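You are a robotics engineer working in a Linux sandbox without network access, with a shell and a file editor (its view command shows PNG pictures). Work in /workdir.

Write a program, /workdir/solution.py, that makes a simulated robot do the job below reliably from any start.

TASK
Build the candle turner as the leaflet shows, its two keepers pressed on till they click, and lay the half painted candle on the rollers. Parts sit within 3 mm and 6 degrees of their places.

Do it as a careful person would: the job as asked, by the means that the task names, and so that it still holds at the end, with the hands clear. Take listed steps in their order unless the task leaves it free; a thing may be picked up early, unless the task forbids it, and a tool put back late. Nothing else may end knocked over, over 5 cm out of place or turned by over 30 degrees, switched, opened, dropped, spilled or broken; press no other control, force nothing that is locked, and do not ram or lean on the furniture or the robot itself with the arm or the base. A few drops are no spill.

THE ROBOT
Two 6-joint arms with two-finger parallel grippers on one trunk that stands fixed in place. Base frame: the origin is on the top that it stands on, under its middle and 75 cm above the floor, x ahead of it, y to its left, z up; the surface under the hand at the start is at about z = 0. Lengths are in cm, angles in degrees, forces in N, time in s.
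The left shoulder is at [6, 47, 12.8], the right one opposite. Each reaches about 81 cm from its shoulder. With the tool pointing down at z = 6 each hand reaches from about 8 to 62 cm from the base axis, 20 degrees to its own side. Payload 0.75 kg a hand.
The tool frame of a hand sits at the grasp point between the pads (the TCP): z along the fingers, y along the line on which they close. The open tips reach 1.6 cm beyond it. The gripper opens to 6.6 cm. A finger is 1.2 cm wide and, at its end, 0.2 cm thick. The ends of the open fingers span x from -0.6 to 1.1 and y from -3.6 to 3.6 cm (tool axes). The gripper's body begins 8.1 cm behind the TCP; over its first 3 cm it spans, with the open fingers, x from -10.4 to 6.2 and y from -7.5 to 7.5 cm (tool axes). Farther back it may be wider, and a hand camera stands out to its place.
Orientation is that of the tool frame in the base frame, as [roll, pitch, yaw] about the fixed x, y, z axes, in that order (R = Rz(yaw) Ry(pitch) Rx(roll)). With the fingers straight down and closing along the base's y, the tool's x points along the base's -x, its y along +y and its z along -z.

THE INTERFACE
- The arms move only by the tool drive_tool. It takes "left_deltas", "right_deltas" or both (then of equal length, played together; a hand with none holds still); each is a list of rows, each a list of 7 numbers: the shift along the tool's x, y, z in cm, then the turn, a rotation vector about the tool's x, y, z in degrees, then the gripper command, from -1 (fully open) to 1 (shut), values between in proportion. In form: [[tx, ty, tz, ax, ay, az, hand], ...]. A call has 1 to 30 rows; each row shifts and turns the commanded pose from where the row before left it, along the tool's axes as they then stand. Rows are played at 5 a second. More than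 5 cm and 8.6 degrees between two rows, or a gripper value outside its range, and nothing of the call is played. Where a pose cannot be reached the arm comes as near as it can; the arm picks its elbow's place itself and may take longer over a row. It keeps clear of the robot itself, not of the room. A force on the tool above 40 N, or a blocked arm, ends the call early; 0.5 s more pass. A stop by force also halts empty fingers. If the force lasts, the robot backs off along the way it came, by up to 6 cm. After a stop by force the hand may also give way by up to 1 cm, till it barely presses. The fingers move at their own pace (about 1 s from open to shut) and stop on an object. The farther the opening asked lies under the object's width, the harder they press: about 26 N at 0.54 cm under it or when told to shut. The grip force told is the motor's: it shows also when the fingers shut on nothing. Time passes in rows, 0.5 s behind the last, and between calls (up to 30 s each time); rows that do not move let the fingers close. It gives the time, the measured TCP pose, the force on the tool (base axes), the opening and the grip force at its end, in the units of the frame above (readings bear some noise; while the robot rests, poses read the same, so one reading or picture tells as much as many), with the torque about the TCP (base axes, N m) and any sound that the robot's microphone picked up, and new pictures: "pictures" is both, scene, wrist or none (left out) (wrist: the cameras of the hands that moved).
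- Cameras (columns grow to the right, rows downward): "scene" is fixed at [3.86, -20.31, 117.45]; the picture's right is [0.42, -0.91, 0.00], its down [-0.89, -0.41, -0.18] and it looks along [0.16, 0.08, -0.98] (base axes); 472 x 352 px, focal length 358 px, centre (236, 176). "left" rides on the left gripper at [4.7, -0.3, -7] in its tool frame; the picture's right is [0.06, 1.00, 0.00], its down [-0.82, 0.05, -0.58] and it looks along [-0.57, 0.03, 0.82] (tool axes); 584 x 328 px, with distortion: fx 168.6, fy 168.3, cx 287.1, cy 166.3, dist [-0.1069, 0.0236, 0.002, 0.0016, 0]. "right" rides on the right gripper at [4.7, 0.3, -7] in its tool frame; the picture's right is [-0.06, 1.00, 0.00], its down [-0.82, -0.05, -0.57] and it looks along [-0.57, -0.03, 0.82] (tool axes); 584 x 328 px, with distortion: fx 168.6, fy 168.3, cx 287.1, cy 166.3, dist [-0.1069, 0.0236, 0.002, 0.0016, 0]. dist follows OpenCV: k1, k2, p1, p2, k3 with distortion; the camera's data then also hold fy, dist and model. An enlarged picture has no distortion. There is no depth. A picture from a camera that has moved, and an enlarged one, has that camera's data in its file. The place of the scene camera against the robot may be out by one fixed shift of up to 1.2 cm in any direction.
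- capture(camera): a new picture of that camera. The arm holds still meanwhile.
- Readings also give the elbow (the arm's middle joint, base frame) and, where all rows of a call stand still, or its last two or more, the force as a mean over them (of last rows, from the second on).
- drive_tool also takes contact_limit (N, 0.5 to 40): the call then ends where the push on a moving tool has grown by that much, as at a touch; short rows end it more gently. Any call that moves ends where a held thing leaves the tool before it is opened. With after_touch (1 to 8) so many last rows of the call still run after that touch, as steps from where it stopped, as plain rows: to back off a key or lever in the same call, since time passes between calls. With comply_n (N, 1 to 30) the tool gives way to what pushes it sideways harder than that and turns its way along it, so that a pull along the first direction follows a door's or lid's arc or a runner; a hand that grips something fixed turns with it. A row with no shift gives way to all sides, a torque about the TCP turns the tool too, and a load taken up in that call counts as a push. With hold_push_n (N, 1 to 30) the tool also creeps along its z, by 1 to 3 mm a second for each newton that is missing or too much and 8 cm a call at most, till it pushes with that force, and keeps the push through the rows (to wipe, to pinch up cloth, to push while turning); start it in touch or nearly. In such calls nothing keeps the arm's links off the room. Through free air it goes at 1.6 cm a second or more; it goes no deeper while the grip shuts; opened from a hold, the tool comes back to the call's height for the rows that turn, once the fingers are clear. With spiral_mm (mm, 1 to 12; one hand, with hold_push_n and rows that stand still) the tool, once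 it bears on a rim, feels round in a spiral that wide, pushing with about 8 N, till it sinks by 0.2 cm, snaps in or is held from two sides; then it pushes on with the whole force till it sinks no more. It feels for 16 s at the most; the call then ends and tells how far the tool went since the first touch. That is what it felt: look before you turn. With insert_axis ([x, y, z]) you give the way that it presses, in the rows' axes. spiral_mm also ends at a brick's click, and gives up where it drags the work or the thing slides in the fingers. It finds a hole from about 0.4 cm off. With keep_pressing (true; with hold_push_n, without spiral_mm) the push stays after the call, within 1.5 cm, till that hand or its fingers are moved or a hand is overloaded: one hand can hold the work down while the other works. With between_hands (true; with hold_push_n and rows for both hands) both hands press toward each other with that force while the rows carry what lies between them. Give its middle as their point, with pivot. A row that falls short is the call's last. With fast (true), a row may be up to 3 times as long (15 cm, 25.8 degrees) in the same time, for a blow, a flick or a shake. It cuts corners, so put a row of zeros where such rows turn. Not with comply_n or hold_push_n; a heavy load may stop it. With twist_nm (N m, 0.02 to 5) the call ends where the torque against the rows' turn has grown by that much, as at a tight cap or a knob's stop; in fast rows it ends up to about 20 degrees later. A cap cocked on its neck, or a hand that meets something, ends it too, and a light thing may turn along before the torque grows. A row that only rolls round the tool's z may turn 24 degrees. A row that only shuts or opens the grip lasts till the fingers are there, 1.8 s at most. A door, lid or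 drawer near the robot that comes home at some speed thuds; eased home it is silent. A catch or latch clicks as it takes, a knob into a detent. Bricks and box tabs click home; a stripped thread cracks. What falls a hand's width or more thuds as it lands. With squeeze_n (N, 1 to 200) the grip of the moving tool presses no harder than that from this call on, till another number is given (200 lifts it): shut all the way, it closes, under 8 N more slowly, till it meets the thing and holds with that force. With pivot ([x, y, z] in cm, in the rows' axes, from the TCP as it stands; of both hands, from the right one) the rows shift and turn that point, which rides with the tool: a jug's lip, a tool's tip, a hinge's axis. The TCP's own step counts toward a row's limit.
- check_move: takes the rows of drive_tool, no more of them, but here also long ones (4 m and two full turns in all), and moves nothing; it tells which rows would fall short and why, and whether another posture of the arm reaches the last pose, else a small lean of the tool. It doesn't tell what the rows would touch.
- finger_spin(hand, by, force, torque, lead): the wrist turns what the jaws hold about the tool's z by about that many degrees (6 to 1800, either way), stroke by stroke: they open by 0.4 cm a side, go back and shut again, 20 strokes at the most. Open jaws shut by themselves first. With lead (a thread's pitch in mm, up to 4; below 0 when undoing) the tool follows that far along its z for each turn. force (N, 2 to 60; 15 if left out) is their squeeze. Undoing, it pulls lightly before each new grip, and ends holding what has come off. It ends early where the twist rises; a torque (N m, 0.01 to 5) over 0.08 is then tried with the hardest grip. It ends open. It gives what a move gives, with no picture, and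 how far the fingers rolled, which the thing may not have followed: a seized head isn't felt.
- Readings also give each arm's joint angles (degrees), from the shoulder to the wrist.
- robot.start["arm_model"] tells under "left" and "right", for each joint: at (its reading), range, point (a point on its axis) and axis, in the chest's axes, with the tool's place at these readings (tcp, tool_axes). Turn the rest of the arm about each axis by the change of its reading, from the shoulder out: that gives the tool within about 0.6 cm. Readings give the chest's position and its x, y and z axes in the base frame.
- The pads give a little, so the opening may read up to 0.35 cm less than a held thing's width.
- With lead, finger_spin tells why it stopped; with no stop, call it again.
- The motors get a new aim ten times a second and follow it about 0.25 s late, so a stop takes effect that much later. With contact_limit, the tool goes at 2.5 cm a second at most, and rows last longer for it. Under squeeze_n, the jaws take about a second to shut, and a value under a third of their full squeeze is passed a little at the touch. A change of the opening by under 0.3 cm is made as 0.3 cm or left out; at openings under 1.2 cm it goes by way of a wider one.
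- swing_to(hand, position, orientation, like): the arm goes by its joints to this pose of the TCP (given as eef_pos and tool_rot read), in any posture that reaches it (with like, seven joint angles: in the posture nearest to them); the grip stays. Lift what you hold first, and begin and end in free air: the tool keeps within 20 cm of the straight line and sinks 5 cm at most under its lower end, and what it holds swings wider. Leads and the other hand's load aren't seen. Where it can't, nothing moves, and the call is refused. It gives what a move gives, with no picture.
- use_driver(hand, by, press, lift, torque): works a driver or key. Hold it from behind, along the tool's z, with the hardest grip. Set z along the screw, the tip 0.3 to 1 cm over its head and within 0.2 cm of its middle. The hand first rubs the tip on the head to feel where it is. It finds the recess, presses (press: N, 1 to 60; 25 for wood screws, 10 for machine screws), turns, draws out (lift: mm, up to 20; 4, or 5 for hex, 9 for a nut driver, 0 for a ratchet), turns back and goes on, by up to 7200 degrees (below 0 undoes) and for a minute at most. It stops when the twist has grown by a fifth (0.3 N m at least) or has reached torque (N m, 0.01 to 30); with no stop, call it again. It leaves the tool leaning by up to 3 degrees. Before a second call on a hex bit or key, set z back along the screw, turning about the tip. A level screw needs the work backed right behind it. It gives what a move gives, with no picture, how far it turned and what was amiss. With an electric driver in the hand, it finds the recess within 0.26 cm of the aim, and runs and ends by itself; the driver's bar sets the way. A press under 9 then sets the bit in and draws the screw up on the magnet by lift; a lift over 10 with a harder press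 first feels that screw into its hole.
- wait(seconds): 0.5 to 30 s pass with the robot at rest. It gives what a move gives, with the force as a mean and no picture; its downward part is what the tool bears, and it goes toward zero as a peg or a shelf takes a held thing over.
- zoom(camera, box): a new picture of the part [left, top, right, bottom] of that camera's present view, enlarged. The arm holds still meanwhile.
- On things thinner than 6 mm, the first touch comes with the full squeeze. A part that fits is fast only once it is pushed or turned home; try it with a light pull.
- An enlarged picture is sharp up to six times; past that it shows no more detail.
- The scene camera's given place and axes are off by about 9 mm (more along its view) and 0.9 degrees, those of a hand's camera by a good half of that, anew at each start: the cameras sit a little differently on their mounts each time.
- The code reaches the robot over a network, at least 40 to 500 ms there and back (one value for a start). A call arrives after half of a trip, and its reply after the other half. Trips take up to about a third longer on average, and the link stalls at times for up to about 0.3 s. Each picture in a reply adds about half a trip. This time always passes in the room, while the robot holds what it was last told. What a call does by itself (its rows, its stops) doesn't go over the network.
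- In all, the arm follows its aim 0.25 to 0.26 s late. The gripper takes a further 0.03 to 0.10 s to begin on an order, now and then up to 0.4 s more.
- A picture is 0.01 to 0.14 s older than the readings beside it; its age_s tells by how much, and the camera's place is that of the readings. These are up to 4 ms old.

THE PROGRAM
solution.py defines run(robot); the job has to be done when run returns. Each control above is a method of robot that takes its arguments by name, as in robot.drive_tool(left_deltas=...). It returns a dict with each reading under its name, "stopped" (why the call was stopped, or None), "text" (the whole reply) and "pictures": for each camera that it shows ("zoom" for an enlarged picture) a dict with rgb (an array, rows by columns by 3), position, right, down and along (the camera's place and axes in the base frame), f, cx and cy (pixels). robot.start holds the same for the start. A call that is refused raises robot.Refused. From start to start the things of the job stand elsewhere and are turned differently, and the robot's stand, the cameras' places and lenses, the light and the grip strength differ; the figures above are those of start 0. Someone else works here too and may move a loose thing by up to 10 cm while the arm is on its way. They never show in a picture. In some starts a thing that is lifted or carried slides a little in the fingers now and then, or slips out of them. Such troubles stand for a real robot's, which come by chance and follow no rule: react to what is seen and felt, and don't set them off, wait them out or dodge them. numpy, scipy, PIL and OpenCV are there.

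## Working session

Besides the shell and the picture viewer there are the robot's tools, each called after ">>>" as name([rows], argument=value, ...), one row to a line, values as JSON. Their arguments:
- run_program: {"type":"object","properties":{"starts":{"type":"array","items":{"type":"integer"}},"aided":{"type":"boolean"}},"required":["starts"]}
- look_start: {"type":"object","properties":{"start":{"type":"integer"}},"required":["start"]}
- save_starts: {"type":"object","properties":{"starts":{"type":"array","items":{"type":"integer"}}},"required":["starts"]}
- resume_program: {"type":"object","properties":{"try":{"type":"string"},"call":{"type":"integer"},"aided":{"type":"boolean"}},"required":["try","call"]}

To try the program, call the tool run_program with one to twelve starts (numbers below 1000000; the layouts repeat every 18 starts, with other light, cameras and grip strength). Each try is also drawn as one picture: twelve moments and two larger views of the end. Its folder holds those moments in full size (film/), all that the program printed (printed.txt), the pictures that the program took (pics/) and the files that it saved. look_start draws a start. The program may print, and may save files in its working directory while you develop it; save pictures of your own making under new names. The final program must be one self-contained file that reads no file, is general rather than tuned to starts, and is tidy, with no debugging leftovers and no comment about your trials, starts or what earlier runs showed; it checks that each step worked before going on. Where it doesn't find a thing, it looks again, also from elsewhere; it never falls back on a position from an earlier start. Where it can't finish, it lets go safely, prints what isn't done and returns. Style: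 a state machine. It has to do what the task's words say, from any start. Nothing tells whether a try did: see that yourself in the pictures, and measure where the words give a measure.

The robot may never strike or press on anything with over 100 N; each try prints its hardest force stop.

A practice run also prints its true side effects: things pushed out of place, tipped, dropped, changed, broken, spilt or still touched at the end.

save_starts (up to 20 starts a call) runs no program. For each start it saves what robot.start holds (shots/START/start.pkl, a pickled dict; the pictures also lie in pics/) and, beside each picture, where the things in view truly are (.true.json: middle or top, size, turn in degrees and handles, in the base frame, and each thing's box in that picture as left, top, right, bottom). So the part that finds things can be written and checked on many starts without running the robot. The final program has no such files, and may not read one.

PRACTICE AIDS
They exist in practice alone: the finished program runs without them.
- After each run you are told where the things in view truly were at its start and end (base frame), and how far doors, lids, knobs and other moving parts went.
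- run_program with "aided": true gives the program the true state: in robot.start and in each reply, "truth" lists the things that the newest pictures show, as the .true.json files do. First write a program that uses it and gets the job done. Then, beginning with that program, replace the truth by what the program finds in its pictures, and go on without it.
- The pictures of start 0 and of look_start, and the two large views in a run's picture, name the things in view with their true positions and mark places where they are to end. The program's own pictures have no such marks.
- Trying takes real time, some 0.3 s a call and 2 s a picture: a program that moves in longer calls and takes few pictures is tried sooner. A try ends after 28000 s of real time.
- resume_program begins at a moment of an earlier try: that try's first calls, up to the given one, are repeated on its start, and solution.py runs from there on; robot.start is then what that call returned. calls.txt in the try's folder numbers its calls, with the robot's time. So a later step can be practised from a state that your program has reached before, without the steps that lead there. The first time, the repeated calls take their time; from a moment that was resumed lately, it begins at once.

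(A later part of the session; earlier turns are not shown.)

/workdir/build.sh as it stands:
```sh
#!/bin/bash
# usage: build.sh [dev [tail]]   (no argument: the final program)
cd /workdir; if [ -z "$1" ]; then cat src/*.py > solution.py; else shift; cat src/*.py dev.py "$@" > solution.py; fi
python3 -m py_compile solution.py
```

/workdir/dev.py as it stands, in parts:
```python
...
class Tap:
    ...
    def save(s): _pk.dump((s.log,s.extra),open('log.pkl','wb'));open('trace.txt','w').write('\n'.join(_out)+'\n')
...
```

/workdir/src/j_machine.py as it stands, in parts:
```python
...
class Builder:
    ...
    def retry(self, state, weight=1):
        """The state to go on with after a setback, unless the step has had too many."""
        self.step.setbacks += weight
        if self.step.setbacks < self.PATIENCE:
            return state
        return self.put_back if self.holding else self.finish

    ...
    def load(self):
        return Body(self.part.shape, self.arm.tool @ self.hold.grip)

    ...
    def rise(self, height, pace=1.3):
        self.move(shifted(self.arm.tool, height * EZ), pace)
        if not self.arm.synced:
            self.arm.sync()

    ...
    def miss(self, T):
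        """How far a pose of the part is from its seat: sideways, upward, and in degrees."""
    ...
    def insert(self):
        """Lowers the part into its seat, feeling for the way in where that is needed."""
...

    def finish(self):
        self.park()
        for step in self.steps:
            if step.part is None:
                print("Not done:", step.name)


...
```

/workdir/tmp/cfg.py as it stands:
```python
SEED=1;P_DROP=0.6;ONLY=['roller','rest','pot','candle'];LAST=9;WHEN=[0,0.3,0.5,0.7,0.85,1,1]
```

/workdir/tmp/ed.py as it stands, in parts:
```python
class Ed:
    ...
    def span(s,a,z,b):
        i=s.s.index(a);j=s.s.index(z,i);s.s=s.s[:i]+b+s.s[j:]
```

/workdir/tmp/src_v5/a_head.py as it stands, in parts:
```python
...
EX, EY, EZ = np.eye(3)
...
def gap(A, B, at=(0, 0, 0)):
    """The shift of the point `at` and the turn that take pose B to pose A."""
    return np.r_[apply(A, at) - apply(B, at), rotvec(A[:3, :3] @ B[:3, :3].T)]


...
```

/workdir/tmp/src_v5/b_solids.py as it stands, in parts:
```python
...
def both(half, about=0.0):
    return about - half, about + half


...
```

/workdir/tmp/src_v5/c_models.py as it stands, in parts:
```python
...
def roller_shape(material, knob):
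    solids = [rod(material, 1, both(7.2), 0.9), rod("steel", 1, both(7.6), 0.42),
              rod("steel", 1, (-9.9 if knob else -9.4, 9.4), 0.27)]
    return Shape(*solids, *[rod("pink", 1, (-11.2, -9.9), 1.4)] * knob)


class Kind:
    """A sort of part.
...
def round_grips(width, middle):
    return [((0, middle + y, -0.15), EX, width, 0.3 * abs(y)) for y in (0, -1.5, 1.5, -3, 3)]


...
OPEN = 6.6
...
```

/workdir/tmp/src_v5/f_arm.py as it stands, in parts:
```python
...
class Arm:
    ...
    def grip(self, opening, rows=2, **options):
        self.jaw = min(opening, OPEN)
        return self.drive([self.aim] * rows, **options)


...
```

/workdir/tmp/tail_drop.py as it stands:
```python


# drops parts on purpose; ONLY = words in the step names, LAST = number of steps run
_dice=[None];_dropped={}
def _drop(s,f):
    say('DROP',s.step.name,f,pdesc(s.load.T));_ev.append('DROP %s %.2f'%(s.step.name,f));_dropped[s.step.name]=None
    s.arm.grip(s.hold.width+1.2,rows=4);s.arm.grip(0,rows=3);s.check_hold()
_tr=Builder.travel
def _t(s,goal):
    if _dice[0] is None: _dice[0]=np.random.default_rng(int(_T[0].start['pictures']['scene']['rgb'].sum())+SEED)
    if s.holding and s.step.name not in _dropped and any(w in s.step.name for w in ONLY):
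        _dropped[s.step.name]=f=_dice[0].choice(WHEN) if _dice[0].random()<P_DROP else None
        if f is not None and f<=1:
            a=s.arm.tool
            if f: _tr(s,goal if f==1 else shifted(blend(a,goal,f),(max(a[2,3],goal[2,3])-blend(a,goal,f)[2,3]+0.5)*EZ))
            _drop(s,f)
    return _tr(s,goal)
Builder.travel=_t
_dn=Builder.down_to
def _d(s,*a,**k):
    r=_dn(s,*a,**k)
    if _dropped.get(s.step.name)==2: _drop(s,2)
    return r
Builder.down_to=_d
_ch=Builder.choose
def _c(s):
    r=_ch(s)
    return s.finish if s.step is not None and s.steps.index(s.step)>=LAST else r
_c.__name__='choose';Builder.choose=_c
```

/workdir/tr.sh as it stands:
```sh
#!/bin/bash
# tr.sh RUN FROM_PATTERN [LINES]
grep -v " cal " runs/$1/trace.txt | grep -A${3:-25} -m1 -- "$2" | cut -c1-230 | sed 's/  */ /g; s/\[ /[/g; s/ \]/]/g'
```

```bash
cd /workdir && ls runs | grep -E "^031" ; for s in 142 146; do echo "=== $s"; ./tr.sh 031_start$s "DROP plain" 30; done
```

```text
031_start140
031_start141
031_start142
031_start143
031_start144
031_start145
031_start146
031_start147
=== 142
133 196 DROP plain roller 1.0 [2.56 -0.03 10.02] r[-0. 0. 0.]
134 198 grip w2.99 0.0
135 199 grip w0.00 25.1
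135 199 == recover plain roller 
136 201 grip w6.60 0.1
137 203 move r [2.7 -3.3 16.] [0.18 -0.05 0.06] [0.2 -0. -0.5] w6.60 [1. 1. -6.]
137 203 == find plain roller 
138 203 search plain roller 1.99 [2.73 -0.32 3.57] r[0. 0. 0.] ERR [0.03 -0.22 -3.03] z[-2.8 -3.2] tilt 90
138 203 == choose plain roller 
138 203 == prepare plain roller 
138 203 == choose plain roller 
138 203 == find plain roller 
139 203 search plain roller 2.00 [2.71 -0.75 3.51] r[1. 0. 0.] ERR [0.01 -0.65 -3.09] z[-3. -3.2] tilt 90
139 203 == choose plain roller 
139 203 == prepare plain roller 
139 203 == choose plain roller 
139 203 == find plain roller 
140 203 search plain roller 1.53 [2.65 -2.24 6.19] r[-21. -0. 0.] ERR [-0.05 -2.14 -0.41] z[-2.9 2.1] tilt 90
140 203 == choose plain roller 
140 203 == prepare plain roller 
140 203 == choose plain roller 
140 203 == find plain roller 
141 203 search plain roller 1.59 [2.67 -1.04 5.88] r[-19. 0. -0.] ERR [-0.03 -0.94 -0.72] z[-3. 1.5] tilt 90
141 203 == choose plain roller 
141 203 == prepare plain roller 
141 203 == choose plain roller 
141 203 == find plain roller 
142 203 search plain roller 1.49 [2.69 -2.28 6.19] r[-21. 0. -0.] ERR [-0.01 -2.18 -0.41] z[-2.9 2.1] tilt 90
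142 203 == choose plain roller 
142 203 == prepare plain roller 
142 203 == choose plain roller 
=== 146
157 241 DROP plain roller 1.0 [2.64 -0.21 9.93] r[-0. -0. -0.]
158 243 grip w3.00 0.1
159 245 grip w0.00 17.4
159 245 == recover plain roller 
160 246 grip w6.55 0.0
161 248 move r [2.5 -3.3 15.6] [0.03 -0.04 -0.12] [0. -0.3 -0.1] w6.55 [2. 0. -6.]
161 248 == find plain roller 
162 248 search plain roller 1.81 [2.78 -0.01 3.65] r[-1. -0. 1.] ERR [0.18 -0.01 -2.95] z[-2.9 -3.] tilt 90
162 248 == choose plain roller 
162 248 == prepare plain roller 
162 248 == choose plain roller 
162 248 == find plain roller 
163 248 search plain roller 1.86 [2.69 0.1 3.59] r[-0. 5. -180.] ERR [0.09 0.1 -3.01] z[-3.2 -2.8] tilt 90
163 248 == choose plain roller 
163 248 == prepare plain roller 
163 248 == choose plain roller 
163 248 == find plain roller 
164 248 search plain roller 1.40 [2.63 -2.41 6.2] r[-21. 0. -1.] ERR [0.03 -2.41 -0.4] z[-2.9 2.1] tilt 90
164 248 == choose plain roller 
164 248 == prepare plain roller 
164 248 == choose plain roller 
164 248 == find plain roller 
165 248 search plain roller 1.33 [2.65 -2.67 6.24] r[-22. 0. -1.] ERR [0.05 -2.67 -0.36] z[-3.1 2.4] tilt 90
165 248 == choose plain roller 
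165 248 == prepare plain roller 
165 248 == choose plain roller 
165 248 == find plain roller 
166 248 search plain roller 1.22 [2.63 -5.28 6.9] r[-28. 1. -2.] ERR [0.03 -5.28 0.3] z[-3.3 3.9] tilt 90
166 248 == choose plain roller 
166 248 == prepare plain roller 
166 248 plan right [2.63 -5.28 6.9] r[-28. 1. -2.] tilt 15 w1.8 open 2.5 seat
```

```bash
cd /workdir && ./tr.sh 031_start141 "DROP plain" 24; ls runs/031_start141 | head -8; ls runs/031_start141/film | head -20; cat src/b_solids.py | sed -n 1,202p
```

```text
151 289 DROP plain roller 0.85 [1.51 3.6 10.56] r[-0. -0. 0.]
152 291 grip w2.98 0.1
153 293 grip w0.00 21.8
153 293 == recover plain roller 
154 295 grip w6.59 0.0
155 297 move r [1.5 0.5 16.2] [0.07 -0.07 0.05] [0.1 0.1 -0.4] w6.59 [0. 0. -6.]
155 297 == find plain roller 
156 297 search plain roller 1.59 [2.27 3.56 6.57] r[25. 2. 7.] ERR [-0.03 0.06 -0.13] z[0.5 -0.8] tilt 114
156 297 == choose plain roller 
156 297 == prepare plain roller 
156 297 == choose plain roller 
156 297 == find plain roller 
157 297 search plain roller 0.97 [1.82 19.02 2.18] r[-6. -0. 4.] ERR [-0.48 15.52 -4.52] z[-1.3 -7.8] tilt 114
157 297 == choose plain roller 
157 297 == prepare plain roller 
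157 297 plan right [1.82 19.02 2.18] r[-6. -0. 4.] tilt 30 w1.8 open 3.6 seat
157 297 == approach plain roller 
158 308 move r [1.7 20.2 10.1] [-0.02 0.01 -0.08] [-0.2 0.3 -0.2] w6.59 [-14. -17. -4.]
159 308 refine 0.07 [0.14 -0.1 -0.41] [6.2 0.4 -0.3] [1.96 18.92 1.77] r[-0. -0. 3.] ERR [-0.34 15.42 -4.93] z[-0.9 -9.] tilt 114
160 310 grip w6.59 0.0
160 310 == find plain roller 
161 310 search plain roller 0.00 None 
162 318 move r [-13. -40.4 25.2] [0.03 0.08 0.07] [-0.2 -0.3 -0.1] w6.59 [6. -0. 3.]
168 318 search plain roller 1.46 [2.33 3.59 6.45] r[24. 2. 8.] ERR [0.03 0.09 -0.25] z[0.6 -1.2] tilt 114
168 318 == choose plain roller 
calls.txt
film
film.png
log.pkl
ov023_refine.jpg
ov025_refine.jpg
ov031_load.jpg
ov033_load.jpg
00_0s.png
01_33s.png
02_50s.png
03_73s.png
04_102s.png
05_133s.png
06_165s.png
07_213s.png
08_269s.png
09_340s.png
10_407s.png
11_492s.png
# ----------------------------------------------------------------------------- solids

# Materials: their RGB in the shade, in plain light and in glare, and how much their hue varies.
MATERIALS = {
    "unknown": ((0, 0, 0), (128, 128, 128), (255, 255, 255), 1.0),
    "light": ((100, 100, 100), (160, 160, 160), (255, 255, 255), 1.0),
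    "mat": ((58, 66, 78), (105, 122, 144), (140, 160, 187), 0.035),
    "table": ((90, 65, 43), (186, 144, 101), (247, 205, 156), 0.06),
    "wood": ((72, 53, 35), (227, 181, 128), (253, 244, 192), 0.07),
    "walnut": ((42, 27, 18), (119, 83, 61), (163, 121, 97), 0.06),
    "felt": ((66, 68, 55), (134, 144, 125), (190, 198, 179), 0.035),
    "pink": ((85, 35, 47), (222, 93, 125), (253, 175, 205), 0.11),
    "lid": ((150, 138, 127), (235, 232, 227), (255, 255, 255), 0.04),
    "wax": ((135, 128, 128), (228, 221, 220), (255, 255, 255), 0.04),
    "mint": ((112, 148, 141), (188, 237, 229), (238, 255, 255), 0.055),
    "grey": ((52, 52, 53), (160, 160, 162), (200, 201, 203), 0.035),
    "rubber": ((30, 29, 29), (66, 65, 65), (92, 90, 90), 0.04),
    "steel": ((95, 85, 77), (177, 169, 166), (255, 255, 255), 0.09),
    "finger": ((12, 11, 11), (41, 39, 37), (100, 96, 94), 0.06),
}
MATERIAL = {name: i for i, name in enumerate(MATERIALS)}


def tones(rgb):
    """Log brightness and two log colour ratios."""
    v = np.log(np.asarray(rgb, np.float32) + 8)
    return np.stack([v.mean(-1), v[..., 0] - v[..., 1], v[..., 1] - v[..., 2]], -1)


def ramp(shades):
    """For each hundredth of log brightness: how unusual it is for a material, and the hue there."""
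    level, t = np.arange(600) / 100, tones(shades)
    beyond = np.abs(level - np.clip(level, t[0, 0], t[2, 0])) / 0.12
    return np.c_[np.interp(level, t[:, 0], (1.2, 0, 1.0)) + beyond,
                 np.interp(level, t[:, 0], t[:, 1]), np.interp(level, t[:, 0], t[:, 2])]


TONE = tones([m[1] for m in MATERIALS.values()])
RAMP = np.array([ramp(m[:3]) for m in MATERIALS.values()], np.float32)
SPREAD = np.array([m[3] for m in MATERIALS.values()], np.float32)


class Solid:
    """A convex piece along one axis: one outline or two for its ends, or a middle and two radii."""

    def __init__(self, material, axis, ends, outline, radii=None, cut=False, lines=True):
        self.material, self.cut, self.lines = MATERIAL[material], cut, lines
        self.ends, self.radii = ends, radii
        self.frame = np.roll(np.eye(3), -axis - 1, axis=0)
        outline = np.asarray(outline, float)
        if radii is None:
            rings = outline if outline.ndim == 3 else [outline, outline]
        else:
            self.middle = outline
            a = np.arange(20) * np.pi / 10
            rings = [outline + 1.006 * r * np.c_[np.cos(a), np.sin(a)] for r in radii]
        low, high = (np.c_[r, np.full(len(r), e)] @ self.frame for r, e in zip(rings, ends))
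        self.corners = np.r_[low, high]
        self.centre = self.corners.mean(0)
        self.size = np.linalg.norm(self.corners - self.centre, axis=1).max()
        sides = np.cross(np.roll(low, -1, 0) - low, high - low)
        sides /= np.linalg.norm(sides, axis=1)[:, None]
        sides *= np.sign(((low - self.centre) * sides).sum(1))[:, None]
        self.normals = np.r_[sides, [-self.frame[2], self.frame[2]]]
        self.offsets = np.r_[(sides * low).sum(1), -ends[0], ends[1]]
        self.segments = (np.r_[low, high, low], np.r_[np.roll(low, -1, 0), np.roll(high, -1, 0), high])

    def span(self, origin, rays):
        """Where rays enter and leave the piece, and through which faces."""
        slope = rays @ self.normals.T
        slope[np.abs(slope) < 1e-9] = 1e-9
        t = (self.offsets - self.normals @ origin) / slope
        enter, leave = np.where(slope < 0, t, -np.inf), np.where(slope > 0, t, np.inf)
        i, j, k = enter.argmax(1), leave.argmin(1), np.arange(len(rays))
        return enter[k, i], leave[k, j], self.normals[i], self.normals[j]

    def edges(self, eye):
        """The straight stretches (starts, ends) that may show as lines from `eye`."""
        if self.radii is None:
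            return self.segments
        (a0, a1), (r0, r1) = self.ends, self.radii
        e = self.frame @ eye - [*self.middle, 0]
        reach = (r0 + (r1 - r0) * (e[2] - a0) / (a1 - a0)) / (np.hypot(e[0], e[1]) + 1e-9)
        limb = np.arctan2(e[1], e[0]) + np.arccos(np.clip(reach, -1, 1)) * np.array([-1, 1])
        n = 32 if max(r0, r1) > 0.6 else 12
        a, w = np.arange(n) * 2 * np.pi / n, np.pi / n

        def ring(r, at, a):
            return np.c_[self.middle + r * np.c_[np.cos(a), np.sin(a)], np.full(len(a), at)] @ self.frame

        s = 1 + w * w / 3
        return (np.r_[ring(r0, a0, limb), ring(r0 * s, a0, a - w), ring(r1 * s, a1, a - w)],
                np.r_[ring(r1, a1, limb), ring(r0 * s, a0, a + w), ring(r1 * s, a1, a + w)])


def block(material, x, y, z, **options):
    (x0, x1), (y0, y1) = sorted(x), sorted(y)
    return Solid(material, 2, z, [(x0, y0), (x1, y0), (x1, y1), (x0, y1)], **options)


def rod(material, axis, ends, radius, middle=(0, 0), end_radius=None, **options):
    radii = (radius, radius if end_radius is None else end_radius)
    if ends[0] > ends[1]:
        ends, radii = ends[::-1], radii[::-1]
    return Solid(material, axis, ends, middle, radii, **options)


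def both(half, about=0.0):
    return about - half, about + half


class Shape:
    """Solids, of which the first may have others cut out of it."""

    def __init__(self, *solids):
        self.solids = solids
        self.filled = [s for s in solids if not s.cut]
        self.cuts = [s for s in solids if s.cut]
        self.corners = np.concatenate([s.corners for s in self.filled])
        self.low, self.high = self.corners.min(0), self.corners.max(0)
        self.centre = (self.low + self.high) / 2
        self.size = np.linalg.norm(self.corners - self.centre, axis=1).max()

    def trace(self, origin, rays):
        """Depth, material, normal and hollowness of what each unit ray meets first."""
        n = len(rays)
        depth, material = np.full(n, np.inf), np.zeros(n, int)
        normal, hollow = np.zeros((n, 3)), np.zeros(n, bool)
        for s in self.filled:
            k = rays_near(origin, rays, s.centre, s.size)
            if not len(k):
                continue
            t, out, face, _ = s.span(origin, rays[k])
            inside = np.zeros(len(k), bool)
            if s is self.filled[0] and self.cuts:
                spans = [c.span(origin, rays[k]) for c in self.cuts]
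                for t0, t1, _, wall in spans + spans:
                    m = (t0 <= t + 1e-4) & (t < t1)
                    t[m], face[m], inside[m] = t1[m], -wall[m], True
            m = (t < out) & (t > 0) & (t < depth[k])
            k = k[m]
            depth[k], material[k], normal[k], hollow[k] = t[m], s.material, face[m], inside[m]
        return depth, material, normal, hollow

    def distance(self, points):
        """How far points lie outside the shape, at least; negative inside."""
        return np.min([(points @ s.normals.T - s.offsets).max(1) for s in self.filled], axis=0)

    def surface(self, spacing):
        """Points spread over the outside, with their normals and materials."""
        found = []
        for axis, side in itertools.product(range(3), (-1, 1)):
            counts = np.ceil((self.high - self.low) / spacing).astype(int)
            counts[axis] = 1
            ticks = [a + (b - a) * (np.arange(n) + 0.5) / n for a, b, n in zip(self.low, self.high, counts)]
            eye = self.centre + np.eye(3)[axis] * side * 1000
            rays = np.stack(np.meshgrid(*ticks), -1).reshape(-1, 3) - eye
            rays /= np.linalg.norm(rays, axis=1)[:, None]
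            depth, material, normal, hollow = self.trace(eye, rays)
            k = (np.abs(normal[:, axis]) > 0.69) & ~hollow
            found.append((eye + rays[k] * depth[k, None], normal[k], material[k]))
        return [np.concatenate(v) for v in zip(*found)]


def rays_near(origin, rays, centre, size):
    d = centre - origin
    along = rays @ d
    return np.flatnonzero((d @ d - along ** 2 < size ** 2) & (along > -size))


class Body:
    """A shape at a pose."""

    def __init__(self, shape, T):
        self.shape, self.T = shape, T

    @property
    def centre(self):
        return apply(self.T, self.shape.centre)


def clearance(points, bodies):
    """How near the points come to any of the bodies."""
    return min(b.shape.distance(apply(inv(b.T), points)).min() for b in bodies)


def trace(bodies, origin, rays):
    """For unit rays: depth, index of the body (-1 for none), material, normal, hollowness."""
    n = len(rays)
    depth, which, material = np.full(n, np.inf), np.full(n, -1), np.zeros(n, int)
    normal, hollow = np.zeros((n, 3)), np.zeros(n, bool)
    for i, b in enumerate(bodies):
        k = rays_near(origin, rays, b.centre, b.shape.size)
        if len(k):
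            R = b.T[:3, :3]
            t, mat, face, inside = b.shape.trace((origin - b.T[:3, 3]) @ R, rays[k] @ R)
            m = t < depth[k]
            k = k[m]
            depth[k], which[k], material[k], normal[k], hollow[k] = t[m], i, mat[m], face[m] @ R.T, inside[m]
    return depth, which, material, normal, hollow
```

```bash
cd /workdir && cat > tmp/e1.py <<'EOF'
import sys; sys.path.insert(0,'tmp')
from ed import Ed
with Ed('src/b_solids.py') as r:
    r("counts = np.ceil((self.high - self.low) / spacing).astype(int)\n", "counts = np.ceil((self.high - self.low) / spacing).astype(int) | 1\n")
with Ed('src/c_models.py') as r:
    r('''def round_grips(width, middle):
    return [((0, middle + y, -0.15), EX, width, 0.3 * abs(y)) for y in (0, -1.5, 1.5, -3, 3)]
''','''def round_grips(width, middle, ends=()):
    return ([((0, middle + y, -0.15), EX, width, 0.3 * abs(y)) for y in (0, -1.5, 1.5, -3, 3)]
            + [((0, y, -0.15), EX, width, 5) for y in ends])
''')
    r('''PLAIN_ROLLER = Kind(roller_shape("grey", False), round_grips(1.8, 0), [(EZ, 0)], spin=EY, twin=True,
                    beds=[(-4, 24, 3)])
DRIVE_ROLLER = Kind(roller_shape("rubber", True), round_grips(1.8, -0.5), [(EZ, 0)], spin=EY, beds=[(-10, 24.5, 3)])
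''','''PLAIN_ROLLER = Kind(roller_shape("grey", False), round_grips(1.8, 0, both(5.5)), [(EZ, 0)], spin=EY, twin=True,
                    beds=[(-4, 24, 3)])
DRIVE_ROLLER = Kind(roller_shape("rubber", True), round_grips(1.8, -0.5, both(5.5)), [(EZ, 0)], spin=EY,
                    beds=[(-10, 24.5, 3)])
''')
with Ed('src/j_machine.py') as r:
    r('''        """After a drop: clears the hand and has the part looked for."""
        self.holding = False
        self.part.T, self.part.tumbled = None, True
        self.arm.grip(OPEN)
        self.rise(5)
        return self.retry(self.find)
''','''        """After a drop: clears the hand and has the part looked for, first in its seat if it fell there."""
        over_seat = self.final and not self.step.on and np.linalg.norm(gap(self.load.T, self.target)[:2]) < 2
        self.holding = False
        self.part.T, self.part.tumbled = None, True
        self.arm.grip(OPEN)
        self.rise(5)
        if over_seat:
            self.part.T = self.target
        return self.retry(self.check if over_seat else self.find)
''')
EOF
python3 tmp/e1.py && cat src/f_arm.py && cat dev.py
```

```text
# ----------------------------------------------------------------------------- an arm

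# By how much each joint trails its aim: through friction, friction under load, and the load itself.
FRICTION = np.array([0.15, 0.08, 0.44, 0.13, 0.2, 0.18]) * RAD
LOAD_FRICTION = np.array([0.0, 0.6, 0.0, 0.0, 0.0, 0.0]) * RAD
DROOP = np.array([0.0, 0.94, 0.47, 0.45, 0.45, 0.0]) * RAD
GIVE = np.array([1.3, 0.22, 0.25, 4.0, 1.5, 4.0]) * RAD  # and how far it gives to one N m


class Arm:
    """One arm. Its poses are true ones in the kit's frame, unless they are called read or aim.

    What lies between the readings and the truth (the camera's mount, the joints' offsets and
    sag, the stand's place) is learnt from pictures with a Kalman filter.
    """

    def __init__(self, robot, side):
        self.robot, self.side = robot, side
        start = robot.start
        self.links = Linkage(start["arm_model"][side], np.array(start["chest position"]))
        self.clicks = 0
        self.note(start)
        self.frame = start["pictures"][side]
        self.given_mount = inv(self.read) @ camera_pose(self.frame)
        self.mount, self.stand = self.given_mount.copy(), np.eye(4)
        self.offset, self.sag = np.zeros(6), np.zeros(6)
        self.doubt = np.diag(np.r_[[0.6] * 3, [0.5 * RAD] * 3, np.array([1, 1, 1, 3, 3, 3]) * RAD,
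                                   1.3, 1.3, 0.3, np.array([0.3, 0.3, 0.7, 0.01, 0.4, 0.4, 0.6, 0.6, 0.01]) * RAD] ** 2)
        self.drift = np.diag(np.r_[[0] * 6, [0.03 * RAD] * 6, [0.015] * 3, [0] * 9] ** 2)
        self.aim, self.synced = self.read.copy(), False
        self.heading, self.bias = np.zeros(6), np.zeros((2, 6))
        self.jaw, self.barred = OPEN, []
        self.cast = np.zeros(2)
        self.park = tool_pose((26, 52 if side == "left" else -52, 25), 0)

    def note(self, reply):
        s = self.side
        R = Rotation.from_euler("xyz", reply[s + "_tool_rot"], degrees=True).as_matrix()
        self.read = pose(reply[s + "_eef_pos"], R)
        self.opening, self.force = reply[s + "_gripper_width"], np.array(reply[s + "_contact_force"])
        self.clicks += any(word in reply["text"].partition("heard:")[2] for word in ("snap", "click"))
        return reply

    # ---- from readings to the truth and back

    def load(self, q):
        """The weight that each joint bears, in proportion."""
        T, axes, points = self.links.chain(q)
        hand = (points[4] + T[:3, 3]) / 2
        lever = hand - points
        lever[1:3] += 0.7 * ((points[2] + points[4]) / 2 - points[1:3])
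        return (np.cross(lever, -EZ) * axes).sum(1) / [1, 60, 40, 10, 10, 10]

    def true(self, q):
        return self.stand @ self.links.tool(q + self.offset + self.sag * self.load(q))

    def joints_for(self, T):
        q = self.links.joints(inv(self.stand) @ T) - self.offset
        return q - self.sag * self.load(q)

    def margin(self, T):
        return self.links.margin(inv(self.stand) @ T)

    @property
    def q(self):
        return self.links.joints(self.read)

    @property
    def tool(self):
        return self.true(self.q)

    @property
    def shoulder(self):
        return apply(self.stand, self.links.shoulder)

    def limbs(self):
        """Rough bodies for the upper arm, the forearm and the hand."""
        T, _, points = self.links.chain(self.q)
        ends = apply(self.stand, [*points[1:4], T[:3, 3]])
        return [Body(Shape(rod("unknown", 2, (-3, np.linalg.norm(b - a)), 5, lines=False)),
                     pose(a, Rotation.align_vectors([b - a], [EZ])[0].as_matrix())) for a, b in zip(ends, ends[1:])]

    def sensitivity(self):
        """How the camera's pose changes with each thing that is learnt."""
        q, T = self.q, self.tool
        eye, R = apply(T, self.mount[:3, 3]), T[:3, :3]
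        _, axes, points = self.links.chain(q + self.offset)
        axes, points = axes @ self.stand[:3, :3].T, apply(self.stand, points)
        joints = np.r_[np.cross(axes, eye - points).T, axes.T]
        stand = np.eye(6)
        stand[:3, 3:] = np.cross(np.eye(3), eye - self.shoulder).T
        return np.c_[np.kron(np.eye(2), R), joints, stand, joints * self.load(q)]

    def learn(self, J, spread, correction, covariance):
        gain = self.doubt @ J.T @ np.linalg.inv(spread)
        step = gain @ correction
        self.doubt = self.doubt - gain @ (spread - covariance) @ gain.T + self.drift
        self.mount = nudged(self.mount, step[:6], self.mount[:3, 3])
        self.offset, self.sag = self.offset + step[6:12], self.sag + step[18:]
        self.stand = nudged(self.stand, step[12:18], self.shoulder)

    # ---- pictures

    def picture(self, zoom=1.0, at=None):
        """A picture, enlarged round the point `at`."""
        p = self.frame
        size = np.array(p["rgb"].shape[1::-1], float)
        middle = size / 2
        if at is not None:
            d = apply(inv(self.tool @ self.mount), at)
            xy = np.clip(d[:2] / max(d[2], 1.0), -1.5, 1.5)
            middle = [p["cx"], p["cy"]] + p["f"] * xy * (1 - 0.08 * min(xy @ xy, 2))
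        half = size / zoom / 2
        middle = np.clip(middle, half, size - half)
        box = [int(round(v)) for v in (*(middle - half), *(middle + half))]
        picture = self.robot.zoom(camera=self.side, box=box)["pictures"]["zoom"]
        self.read = camera_pose(picture) @ inv(self.given_mount)
        view = View(picture, self.tool @ self.mount)
        view.cast, view.limbs = self.cast, [Body(finger_shape(self.opening), inv(self.mount))]
        return view

    def find_mount(self):
        """Learns from the open fingers' outline how the camera sits on the hand; true if that is clear."""
        view = self.picture(1.6, self.tool[:3, 3])
        fingers, view.limbs = view.riders, []
        J = self.sensitivity() * (np.arange(len(self.doubt)) < 6)
        spread = J @ self.doubt @ J.T + np.diag([0.01] * 3 + [0.03 * RAD] * 3) ** 2
        fits = [match([view], fingers, [Body(BACKDROP, self.tool)], spread, view.eye, True, (60, 14, 8, 4),
                      guess=np.r_[depth * view.T[:3, 2], 0, 0, 0]) for depth in np.arange(-1.5, 2.6, 0.5)]
        fit = max(fits, key=lambda f: f.found)
        if fit.found > 0.8:
            self.learn(J, spread, gap(inv(fit.move) @ view.T, view.T), fit.covariance)
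        return fit.found > 0.8

    def calibrate(self, view, targets, others):
        """Matches bodies whose places are known. If they show, corrects the view and learns from it."""
        J = self.sensitivity()
        spread = J @ self.doubt @ J.T + np.diag([0.035] * 3 + [0.1 * RAD] * 3) ** 2
        sigma = np.sqrt(np.diag(spread))
        pixels = 2.5 * view.f * (sigma[3:].max() + sigma[:3].max() / 15)
        reach = [r for r in (50, 24, 14) if r < 2 * pixels] + [8, 4]
        fit = match([view], targets, others, spread, view.eye, True, reach)
        if fit.found < 0.62:
            guess = rough_move(view, others, spread + np.diag([0.2] * 3 + [0.6 * RAD] * 3) ** 2)
            again = match([view], targets, others, spread, view.eye, True, (14, 8, 4), guess)
            fit = prefer([fit, again], 0.05)
        view.sure, view.astray = fit.found > 0.5 and fit.count > 25, fit.found < 0.45 and fit.count > 80
        if view.sure:
            T = inv(fit.move) @ view.T
            self.learn(J, spread, gap(T, view.T), fit.covariance)
            view.T = T

    def move_frame(self, T):
        """Goes over to a kit's frame that has been found anew; T leads there from the old one."""
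        self.stand = T @ self.stand
        self.doubt[12:18, 12:18] += np.diag([0.3, 0.3, 0, 0, 0, 0.3 * RAD]) ** 2

    # ---- moves

    def within_reach(self, T):
        """The pose, drawn toward the shoulder as far as it takes to keep the elbow well bent."""
        inward = unit((self.shoulder - T[:3, 3]) * [1, 1, 0])
        while self.joints_for(T)[2] < self.links.crank + 24 * RAD and (self.shoulder - T[:3, 3]) @ inward > 30:
            T = shifted(T, 0.2 * inward)
        return T

    def reaches(self, T):
        """Whether the tool can get down to a pose. Near the robot's own body that has to be asked."""
        room = STAND.distance(apply(inv(self.stand) @ T, PALM)).min()
        if room < 3.5 or any(angle(T, B) < 12 and np.linalg.norm(gap(T, B)[:3]) < 2 for B in self.barred):
            return False
        if room > 9:
            return True
        above = shifted(T, 12 * EZ)
        path = self.route(self.tool, above, 10)[-20:] + self.route(above, T, 8)
        path += [self.joints_for(shifted(T, 0.7 * d)) for d in (EX, EY, -EX, -EY, -EZ)]
        poses = [self.aim] + [self.links.tool(q) for q in path]
        rows = [row(A, B, -1.0) for A, B in zip(poses, poses[1:])]
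        try:
            return "fall short" not in self.robot.check_move(**{self.side + "_deltas": rows})["text"]
        except self.robot.Refused:
            return False

    def drive(self, poses, **options):
        """Plays rows that take the aim through the poses (given as read)."""
        hand = float(np.clip(1 - 2 * self.jaw / OPEN, -1, 1))
        rows = []
        for T in poses:
            d = gap(T, self.aim)
            n = int(max(np.linalg.norm(d[:3]) / 4.8, np.linalg.norm(d[3:]) / RAD / 8.3)) + 1
            start = self.aim
            for i in range(n):
                goal = blend(start, T, (i + 1) / n)
                rows.append(row(self.aim, goal, hand))
                self.aim = goal
        for i in range(0, len(rows), 30):
            reply = self.note(self.robot.drive_tool(**{self.side + "_deltas": rows[i:i + 30]}, **options))
            if reply["stopped"]:
                break
        astray = np.abs(self.links.joints(self.aim) - self.q).max() > 7 * RAD
        if reply["stopped"] or "hold_push_n" in options or astray:
            self.aim, self.synced = self.links.tool(self.q + self.lag(self.q, 0)), False
        return reply

    def lag(self, q, heading):
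        """How far the joints rest behind their aim after moving in the given directions."""
        share, load = (1 + heading) / 2, self.load(q)
        friction = (FRICTION + LOAD_FRICTION * np.abs(load)) * heading
        return friction - DROOP * load + (1 - share) * self.bias[0] + share * self.bias[1]

    def sync(self):
        """Gives the arm an absolute aim, since a stop leaves the present one in doubt."""
        T = self.links.tool(self.q + self.lag(self.q, 0))
        angles = Rotation.from_matrix(T[:3, :3]).as_euler("xyz", degrees=True)
        try:
            self.note(self.robot.swing_to(hand=self.side, position=T[:3, 3].tolist(), orientation=angles.tolist()))
        except self.robot.Refused:
            return
        self.aim, self.synced, self.heading, self.bias = T, True, np.zeros(6), np.zeros((2, 6))

    def follow(self, path, free=True, **options):
        """Takes the joints along a path of readings, making up for their friction.

        What a move through free air falls short by is added to the next one.
        """
        last = self.q
        far = np.abs(path[-1] - last).max() > 8 * RAD
        self.bias *= 0.3 if far else 1.0
        aims = []
        for q in path:
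            self.heading = np.clip(self.heading + (q - last) / (0.04 * RAD), -1, 1)
            aims.append(self.links.tool(q + self.lag(q, self.heading)))
            last = q
        reply = self.drive(aims, **options)
        if free and not reply["stopped"] and np.abs(last - self.q).max() < 2 * RAD:
            short = np.clip(last - self.q, -0.6 * RAD, 0.6 * RAD) * (0.4 if far else 0.7)
            self.bias += short * np.array([self.heading < -0.9, self.heading > 0.9])
            self.bias = np.clip(self.bias, -0.8 * RAD, 0.8 * RAD)
        return reply

    def route(self, start, goal, pace):
        """Readings from one pose to another: straight if it is near, else round by the joints."""
        q0, q1 = self.joints_for(start), self.joints_for(goal)
        d = gap(goal, start)
        near = np.linalg.norm(d[:3]) < 16 and np.linalg.norm(d[3:]) < 20 * RAD
        length = max(np.linalg.norm(d[:3]), np.linalg.norm(d[3:]) / RAD / 2, np.abs(q1 - q0).max() / RAD / 2.5)
        n = int(length / pace * 1.2) + 1 + (length > pace)
        t = np.arange(1, n + 1) / n
        t = t - 0.12 * np.sin(2 * np.pi * t) * (np.abs(t - 0.5) * 2) ** 0.5
        if near:
            return [self.joints_for(blend(start, goal, s)) for s in t]
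        poses = [self.true(q0 + (q1 - q0) * s) for s in t]
        for T, s in zip(poses, t):
            T[2, 3] = max(T[2, 3], start[2, 3] + d[2] * s)
        return [self.joints_for(T) for T in poses]

    def move(self, *goals, pace=3.0, **options):
        path, start = [], self.tool
        for goal in goals:
            path += self.route(start, goal, pace)
            start = goal
        return self.follow(path, **options)

    def push(self, goal, force):
        """Pushes straight down at a pose, making up for the way that the joints give."""
        q = self.joints_for(goal)
        T, axes, points = self.links.chain(q)
        give = GIVE * (np.cross(axes, apply(T, TIP) - points) @ (-force * EZ)) / 100
        return self.follow([q + share * give for share in (0.75, 1, 1, 1)], free=False)

    def grip(self, opening, rows=2, **options):
        self.jaw = min(opening, OPEN)
        return self.drive([self.aim] * rows, **options)


def row(start, goal, hand):
    step = inv(start) @ goal
    return [*map(float, step[:3, 3]), *map(float, rotvec(step) / RAD), hand]


def tool_pose(p, yaw=0.0, lean=0.0):
    """Fingers down, turned by yaw about the vertical; the tips lean ahead by `lean`."""
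    return pose(p, turn(EZ, yaw) @ np.diag([-1.0, 1.0, -1.0]) @ turn(EY, -lean))




# ---- dev only
import pickle as _pk, time as _time, traceback as _tb, sys as _sys
np.set_printoptions(suppress=True,linewidth=200,precision=2)
_T=[None];_out=[];SNAP=True
def say(*a):
    t=_T[0];_out.append('%3d %4.0f '%(len(t.log)-1,t.t)+' '.join(str(x) for x in a))
class Tap:
    def __init__(s,robot):
        s._r=robot;s.start=robot.start;s.Refused=robot.Refused;s.log=[('start',{},s._strip(robot.start))];s.extra=[];s.t=0
    def _strip(s,r):
        r=dict(r);r['pictures']={k:{a:b for a,b in p.items() if a!='rgb'} for k,p in r.get('pictures',{}).items()};return r
    def __getattr__(s,name):
        f=getattr(s._r,name)
        def call(**k):
            try: r=f(**k)
            except s.Refused as e:
                s.log.append((name,k,str(e)));say('REFUSED',name,e);raise
            s.log.append((name,k,s._strip(r)));s.t=r.get('time_s',s.t)
            if name!='zoom' and brief(r): say('   !',brief(r))
            return r
        return call
    def save(s): _pk.dump((s.log,s.extra),open('log.pkl','wb'));open('trace.txt','w').write('\n'.join(_out)+'\n')
def brief(reply):
    keep=[l for l in reply['text'].split('\n') if not l.startswith(('left_','right_','chest','time_s','left joints','right joints'))]
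    return ' | '.join(keep)
def fmt(d): return '%s %s'%(d[:3].round(2),(d[3:]/RAD).round(1))
def draw(view,targets,others=(),scale=2,img=None,col=(0,255,0)):
    if img is None: img=cv2.resize(view.rgb[:,:,::-1],None,fx=scale,fy=scale,interpolation=cv2.INTER_CUBIC).copy()
    o=Outline(view,targets,others,spacing=4,limit=3000)
    for uv,pl in zip(o.uv,o.plain):
        p=((uv+.5)*scale-.5)*16
        cv2.circle(img,(int(p[0]),int(p[1])),12,(0,255,255) if pl else col,-1,cv2.LINE_AA,4)
    return img
def snap(v,targets,others=(),tag=''):
    if SNAP: cv2.imwrite('ov%03d_%s.jpg'%(len(_T[0].log)-1,tag),draw(v,targets,others,scale=1.5),[1,80])
def _wrap(owner,name):
    def deco(g):
        f=owner[name] if isinstance(owner,dict) else getattr(owner,name)
        def w(*a,**k): return g(f,*a,**k)
        w.__name__=name
        if isinstance(owner,dict): owner[name]=w
        else: setattr(owner,name,w)
    return deco
_last={};_ev=[]
def pdesc(T): return 'None' if T is None else '%s r%s'%(T[:3,3].round(2),(rotvec(T)/RAD).round(0))
for _n in [n for n in 'set_up survey scout take_stock line_up back_off reorient choose find prepare approach grasp set_down put_back bring lay insert check recover finish press review inspect'.split() if hasattr(Builder,n)]:
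    def _g(f,s,_n=_n):
        say('==',_n,s.step.name if s.step else '', 'tries %d'%s.step.tries if s.step and s.step.tries else '');return f(s)
    _wrap(Builder,_n)(_g)
@_wrap(globals(),'match')
def _(f,*a,**k):
    r=f(*a,**k);_last['fit']=r;_last.get('all',[]).append(r);return r
@_wrap(globals(),'plan')
def _(f,step,T,*a):
    r=f(step,T,*a)
    if r: 
        G=r[0].tool_for(T);say('  plan',r[0].arm.side,pdesc(T),'tilt %.0f w%.1f open %.1f'%(np.arccos(-G[2,2])/RAD,r[0].width,r[0].opening),'seat' if r[2] else pdesc(r[1]))
    return r
@_wrap(globals(),'search')
def _(f,part,*a,**k):
    kind=part.kind;_last['insearch']=1;r=f(part,*a,**k);_last['insearch']=0;say('  search',NAMES[kind],'%.2f'%r[1],pdesc(r[0]),vs(kind,r[0]) if r[0] is not None else '');return r
@_wrap(globals(),'refine')
def _(f,kind,T,views,bodies,*a,**k):
    r=f(kind,T,views,bodies,*a,**k)
    if not _last.get('insearch'): say('  refine %.2f'%r[1],fmt(gap(r[0],T,kind.shape.centre)),pdesc(r[0]),vs(kind,r[0]));snap(views[-1],[Body(kind.shape,r[0])],bodies,'refine')
    return r
@_wrap(Arm,'calibrate')
def _(f,s,v,*a,**k):
    T=v.T;r=f(s,v,*a,**k);say('  cal %.2f %d'%(_last['fit'].found,_last['fit'].count),fmt(gap(v.T,T)),'' if v.sure else 'FAILED');return r
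@_wrap(Arm,'find_mount')
def _(f,s):
    T=s.mount;_last['all']=[];r=f(s);say('  mount',r,np.array([x.found for x in _last.pop('all')]),fmt(gap(s.mount,T)));return r
@_wrap(Arm,'move')
def _(f,s,*g,**k):
    r=f(s,*g,**k);say('  move',s.side[0],s.tool[:3,3].round(1),fmt(gap(s.tool,g[-1],PINCH)),'w%.2f'%s.opening,s.force.round(0));return r
@_wrap(Arm,'grip')
def _(f,s,*g,**k):
    r=f(s,*g,**k);say('  grip w%.2f'%s.opening,r[s.side+'_finger_force']);return r
@_wrap(Builder,'feel_load')
def _(f,s,v,*a):
    g=s.hold.grip;r=f(s,v,*a);tool=v.T@inv(s.arm.mount)
    say('  load %.2f'%r,fmt(gap(s.hold.grip,g,apply(inv(g),PINCH))),'vs target',fmt(gap(s.load.T,s.target)),vs(s.part.kind,tool@s.hold.grip))
    dump(s,'load',v,grip=g,after=s.hold.grip,truth=truth(s.part.kind,tool@s.hold.grip),margin=a[0])
    l,v.load=v.load,[];snap(v,[Body(s.part.shape,tool@s.hold.grip)]+s.others(),[],'load');v.load=l;return r
@_wrap(Builder,'find_seat')
def _(f,s,v):
    f(s,v);say('  base %.2f'%_last['fit'].found,fmt(gap(s.base.T,np.eye(4))))
@_wrap(Builder,'find_pins')
def _(f,s,v):
    T=s.target;f(s,v);say('  pins %.2f %d'%(_last['fit'].found,_last['fit'].count),fmt(gap(s.target,T)));snap(v,[s.step.on.part],s.others(),'pins')
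@_wrap(Arm,'push')
def _(f,s,goal,force):
    r=f(s,goal,force);b=_last['b'];say('  pushed',force,fmt(gap(s.tool,goal,TIP)),'load',fmt(gap(b.load.T,b.target)) if b.holding else '',s.force.round(0));return r
NAMES={POST:'end post',PLAIN_ROLLER:'plain roller',DRIVE_ROLLER:'drive roller',KEEPER:'axle keeper',REST:'hand rest',POT:'lacquer pot',CANDLE:'half painted candle'}
def truth(kind,T):
    r=_T[0].log[-1][2];tr=r.get('truth') if isinstance(r,dict) else None
    if tr and _last['b'].step is None and 1: tr=_T[0].start['truth']+tr
    if not tr: return None
    tr=tr if isinstance(tr,list) else tr['things']
    st=_T[0].start['truth'];st=st if isinstance(st,list) else st['things']
    bs=[t for t in tr+st if t['name']=='turner kit board']
    if bs: _last['B']=np.array(bs[0]['centre'])*[1,1,0]-[.5,0,0]
    if 'B' not in _last: return None
    B=_last['B']
    c=apply(T,kind.shape.centre);ts=[t for t in tr if t['name']==NAMES[kind]]
    if not ts: return None
    t=min(ts,key=lambda t:np.linalg.norm(t['centre']-B-c));return dict(t,centre=t['centre']-B)
def vs(kind,T):
    t=truth(kind,T)
    if not t: return ''
    z=apply(T,kind.shape.corners)[:,2]
    return ' ERR %s z%s tilt %s'%((apply(T,kind.shape.centre)-t['centre']).round(2),(np.array([z.min(),z.max()])-t['foot_top_z']).round(1),t['tilt'])
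def dump(s,tag,v,**k):
    _T[0].extra.append(dict(k,tag=tag,call=len(_T[0].log)-1,T=v.T,cast=v.cast,mount=s.arm.mount,opening=s.arm.opening,step=s.steps.index(s.step),part=s.parts.index(s.part),parts=[p.T for p in s.parts],base=s.base.T,stand=s.stand.T,target=s.target,tries=s.step.tries))
@_wrap(Builder,'miss')
def _(f,s,T):
    r=f(s,T);say('  miss %.2f %.2f %.1f'%r,'fit %.2f'%_last['fit'].found,vs(s.part.kind,T));return r
@_wrap(Builder,'retry')
def _(f,s,st,*a):
    if _sys._getframe(2).f_code.co_name!='set_down': _ev.append('%s:%s'%(s.step.name,st.__name__))
    return f(s,st,*a)
@_wrap(Builder,'look')
def _(f,s,*a,**k):
    v=f(s,*a,**k);_last['view']=v
    if s.part is not None: dump(s,'look',v,holding=s.holding)
    return v
def run(robot):
    t=_T[0]=Tap(robot)
    try: _last['b']=Builder(t);_last['b'].run()
    except Exception: say(_tb.format_exc());print(_tb.format_exc()[-600:])
    finally: t.save();print('retries',_ev)
```

```bash
cd /workdir && cat > tmp/e1.py <<'EOF'
import sys; sys.path.insert(0,'tmp')
from ed import Ed
with Ed('src/j_machine.py') as r:
    r.span('        over_seat = self.final and not', '    def finish(self):', '''        over_seat = self.miss(self.load.T)[0] < 2 and not self.step.on
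        self.holding, self.part.tumbled = False, True
        self.part.T = self.target if over_seat else None
        self.arm.grip(OPEN)
        self.rise(5)
        return self.retry(self.check if over_seat else self.find)

''')
EOF
cat tmp/ed.py; python3 tmp/e1.py && tail -25 src/j_machine.py
```

```text
class Ed:
    def __init__(s,p): s.p='/workdir/'+p;s.s=open(s.p).read()
    def __enter__(s): return s
    def __exit__(s,t,*a):
        if t is None: open(s.p,'w').write(s.s)
    def __call__(s,a,b):
        assert s.s.count(a)==1,(s.s.count(a),a)
        s.s=s.s.replace(a,b)
    def span(s,a,z,b):
        i=s.s.index(a);j=s.s.index(z,i);s.s=s.s[:i]+b+s.s[j:]
        arm.clicks = 0
        self.bear_down(top, (10, 16, 22, 28))
        step.presses += 1
        step.clicked = arm.clicks > 0 or step.presses >= 3
        self.rise_clear()
        return self.check

    def recover(self):
        """After a drop: clears the hand and has the part looked for, first in its seat if it fell there."""
        over_seat = self.miss(self.load.T)[0] < 2 and not self.step.on
        self.holding, self.part.tumbled = False, True
        self.part.T = self.target if over_seat else None
        self.arm.grip(OPEN)
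        self.rise(5)
        return self.retry(self.check if over_seat else self.find)

    def finish(self):
        self.park()
        for step in self.steps:
            if step.part is None:
                print("Not done:", step.name)


def run(robot):
    Builder(robot).run()
```

```bash
cd /workdir && ./build.sh dev tmp/tail_drop.py tmp/cfg.py && ls runs/031_start143/film && python3 -c "
from PIL import Image
im=Image.open('runs/031_start143/film.png');print(im.size)
w,h=im.size
im.crop((0,int(h*0.6),w,h)).save('tmp/v.png')"
```

```text
00_0s.png
01_32s.png
02_54s.png
03_78s.png
04_106s.png
05_134s.png
06_169s.png
07_214s.png
08_266s.png
09_314s.png
10_392s.png
11_483s.png
(1280, 1000)
```

View /workdir/tmp/v.png

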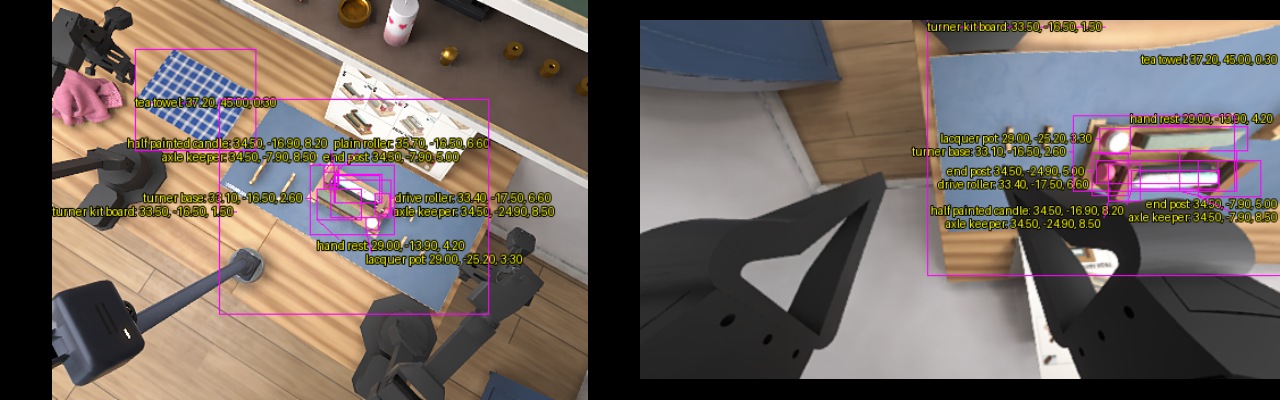

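```bash
cd /workdir && ls runs/031_start143/pics | grep png | tail -2; cp runs/031_start143/pics/$(ls runs/031_start143/pics | grep png | tail -1) tmp/v.png
```

```text
385_zoom.png
389_zoom.png
```

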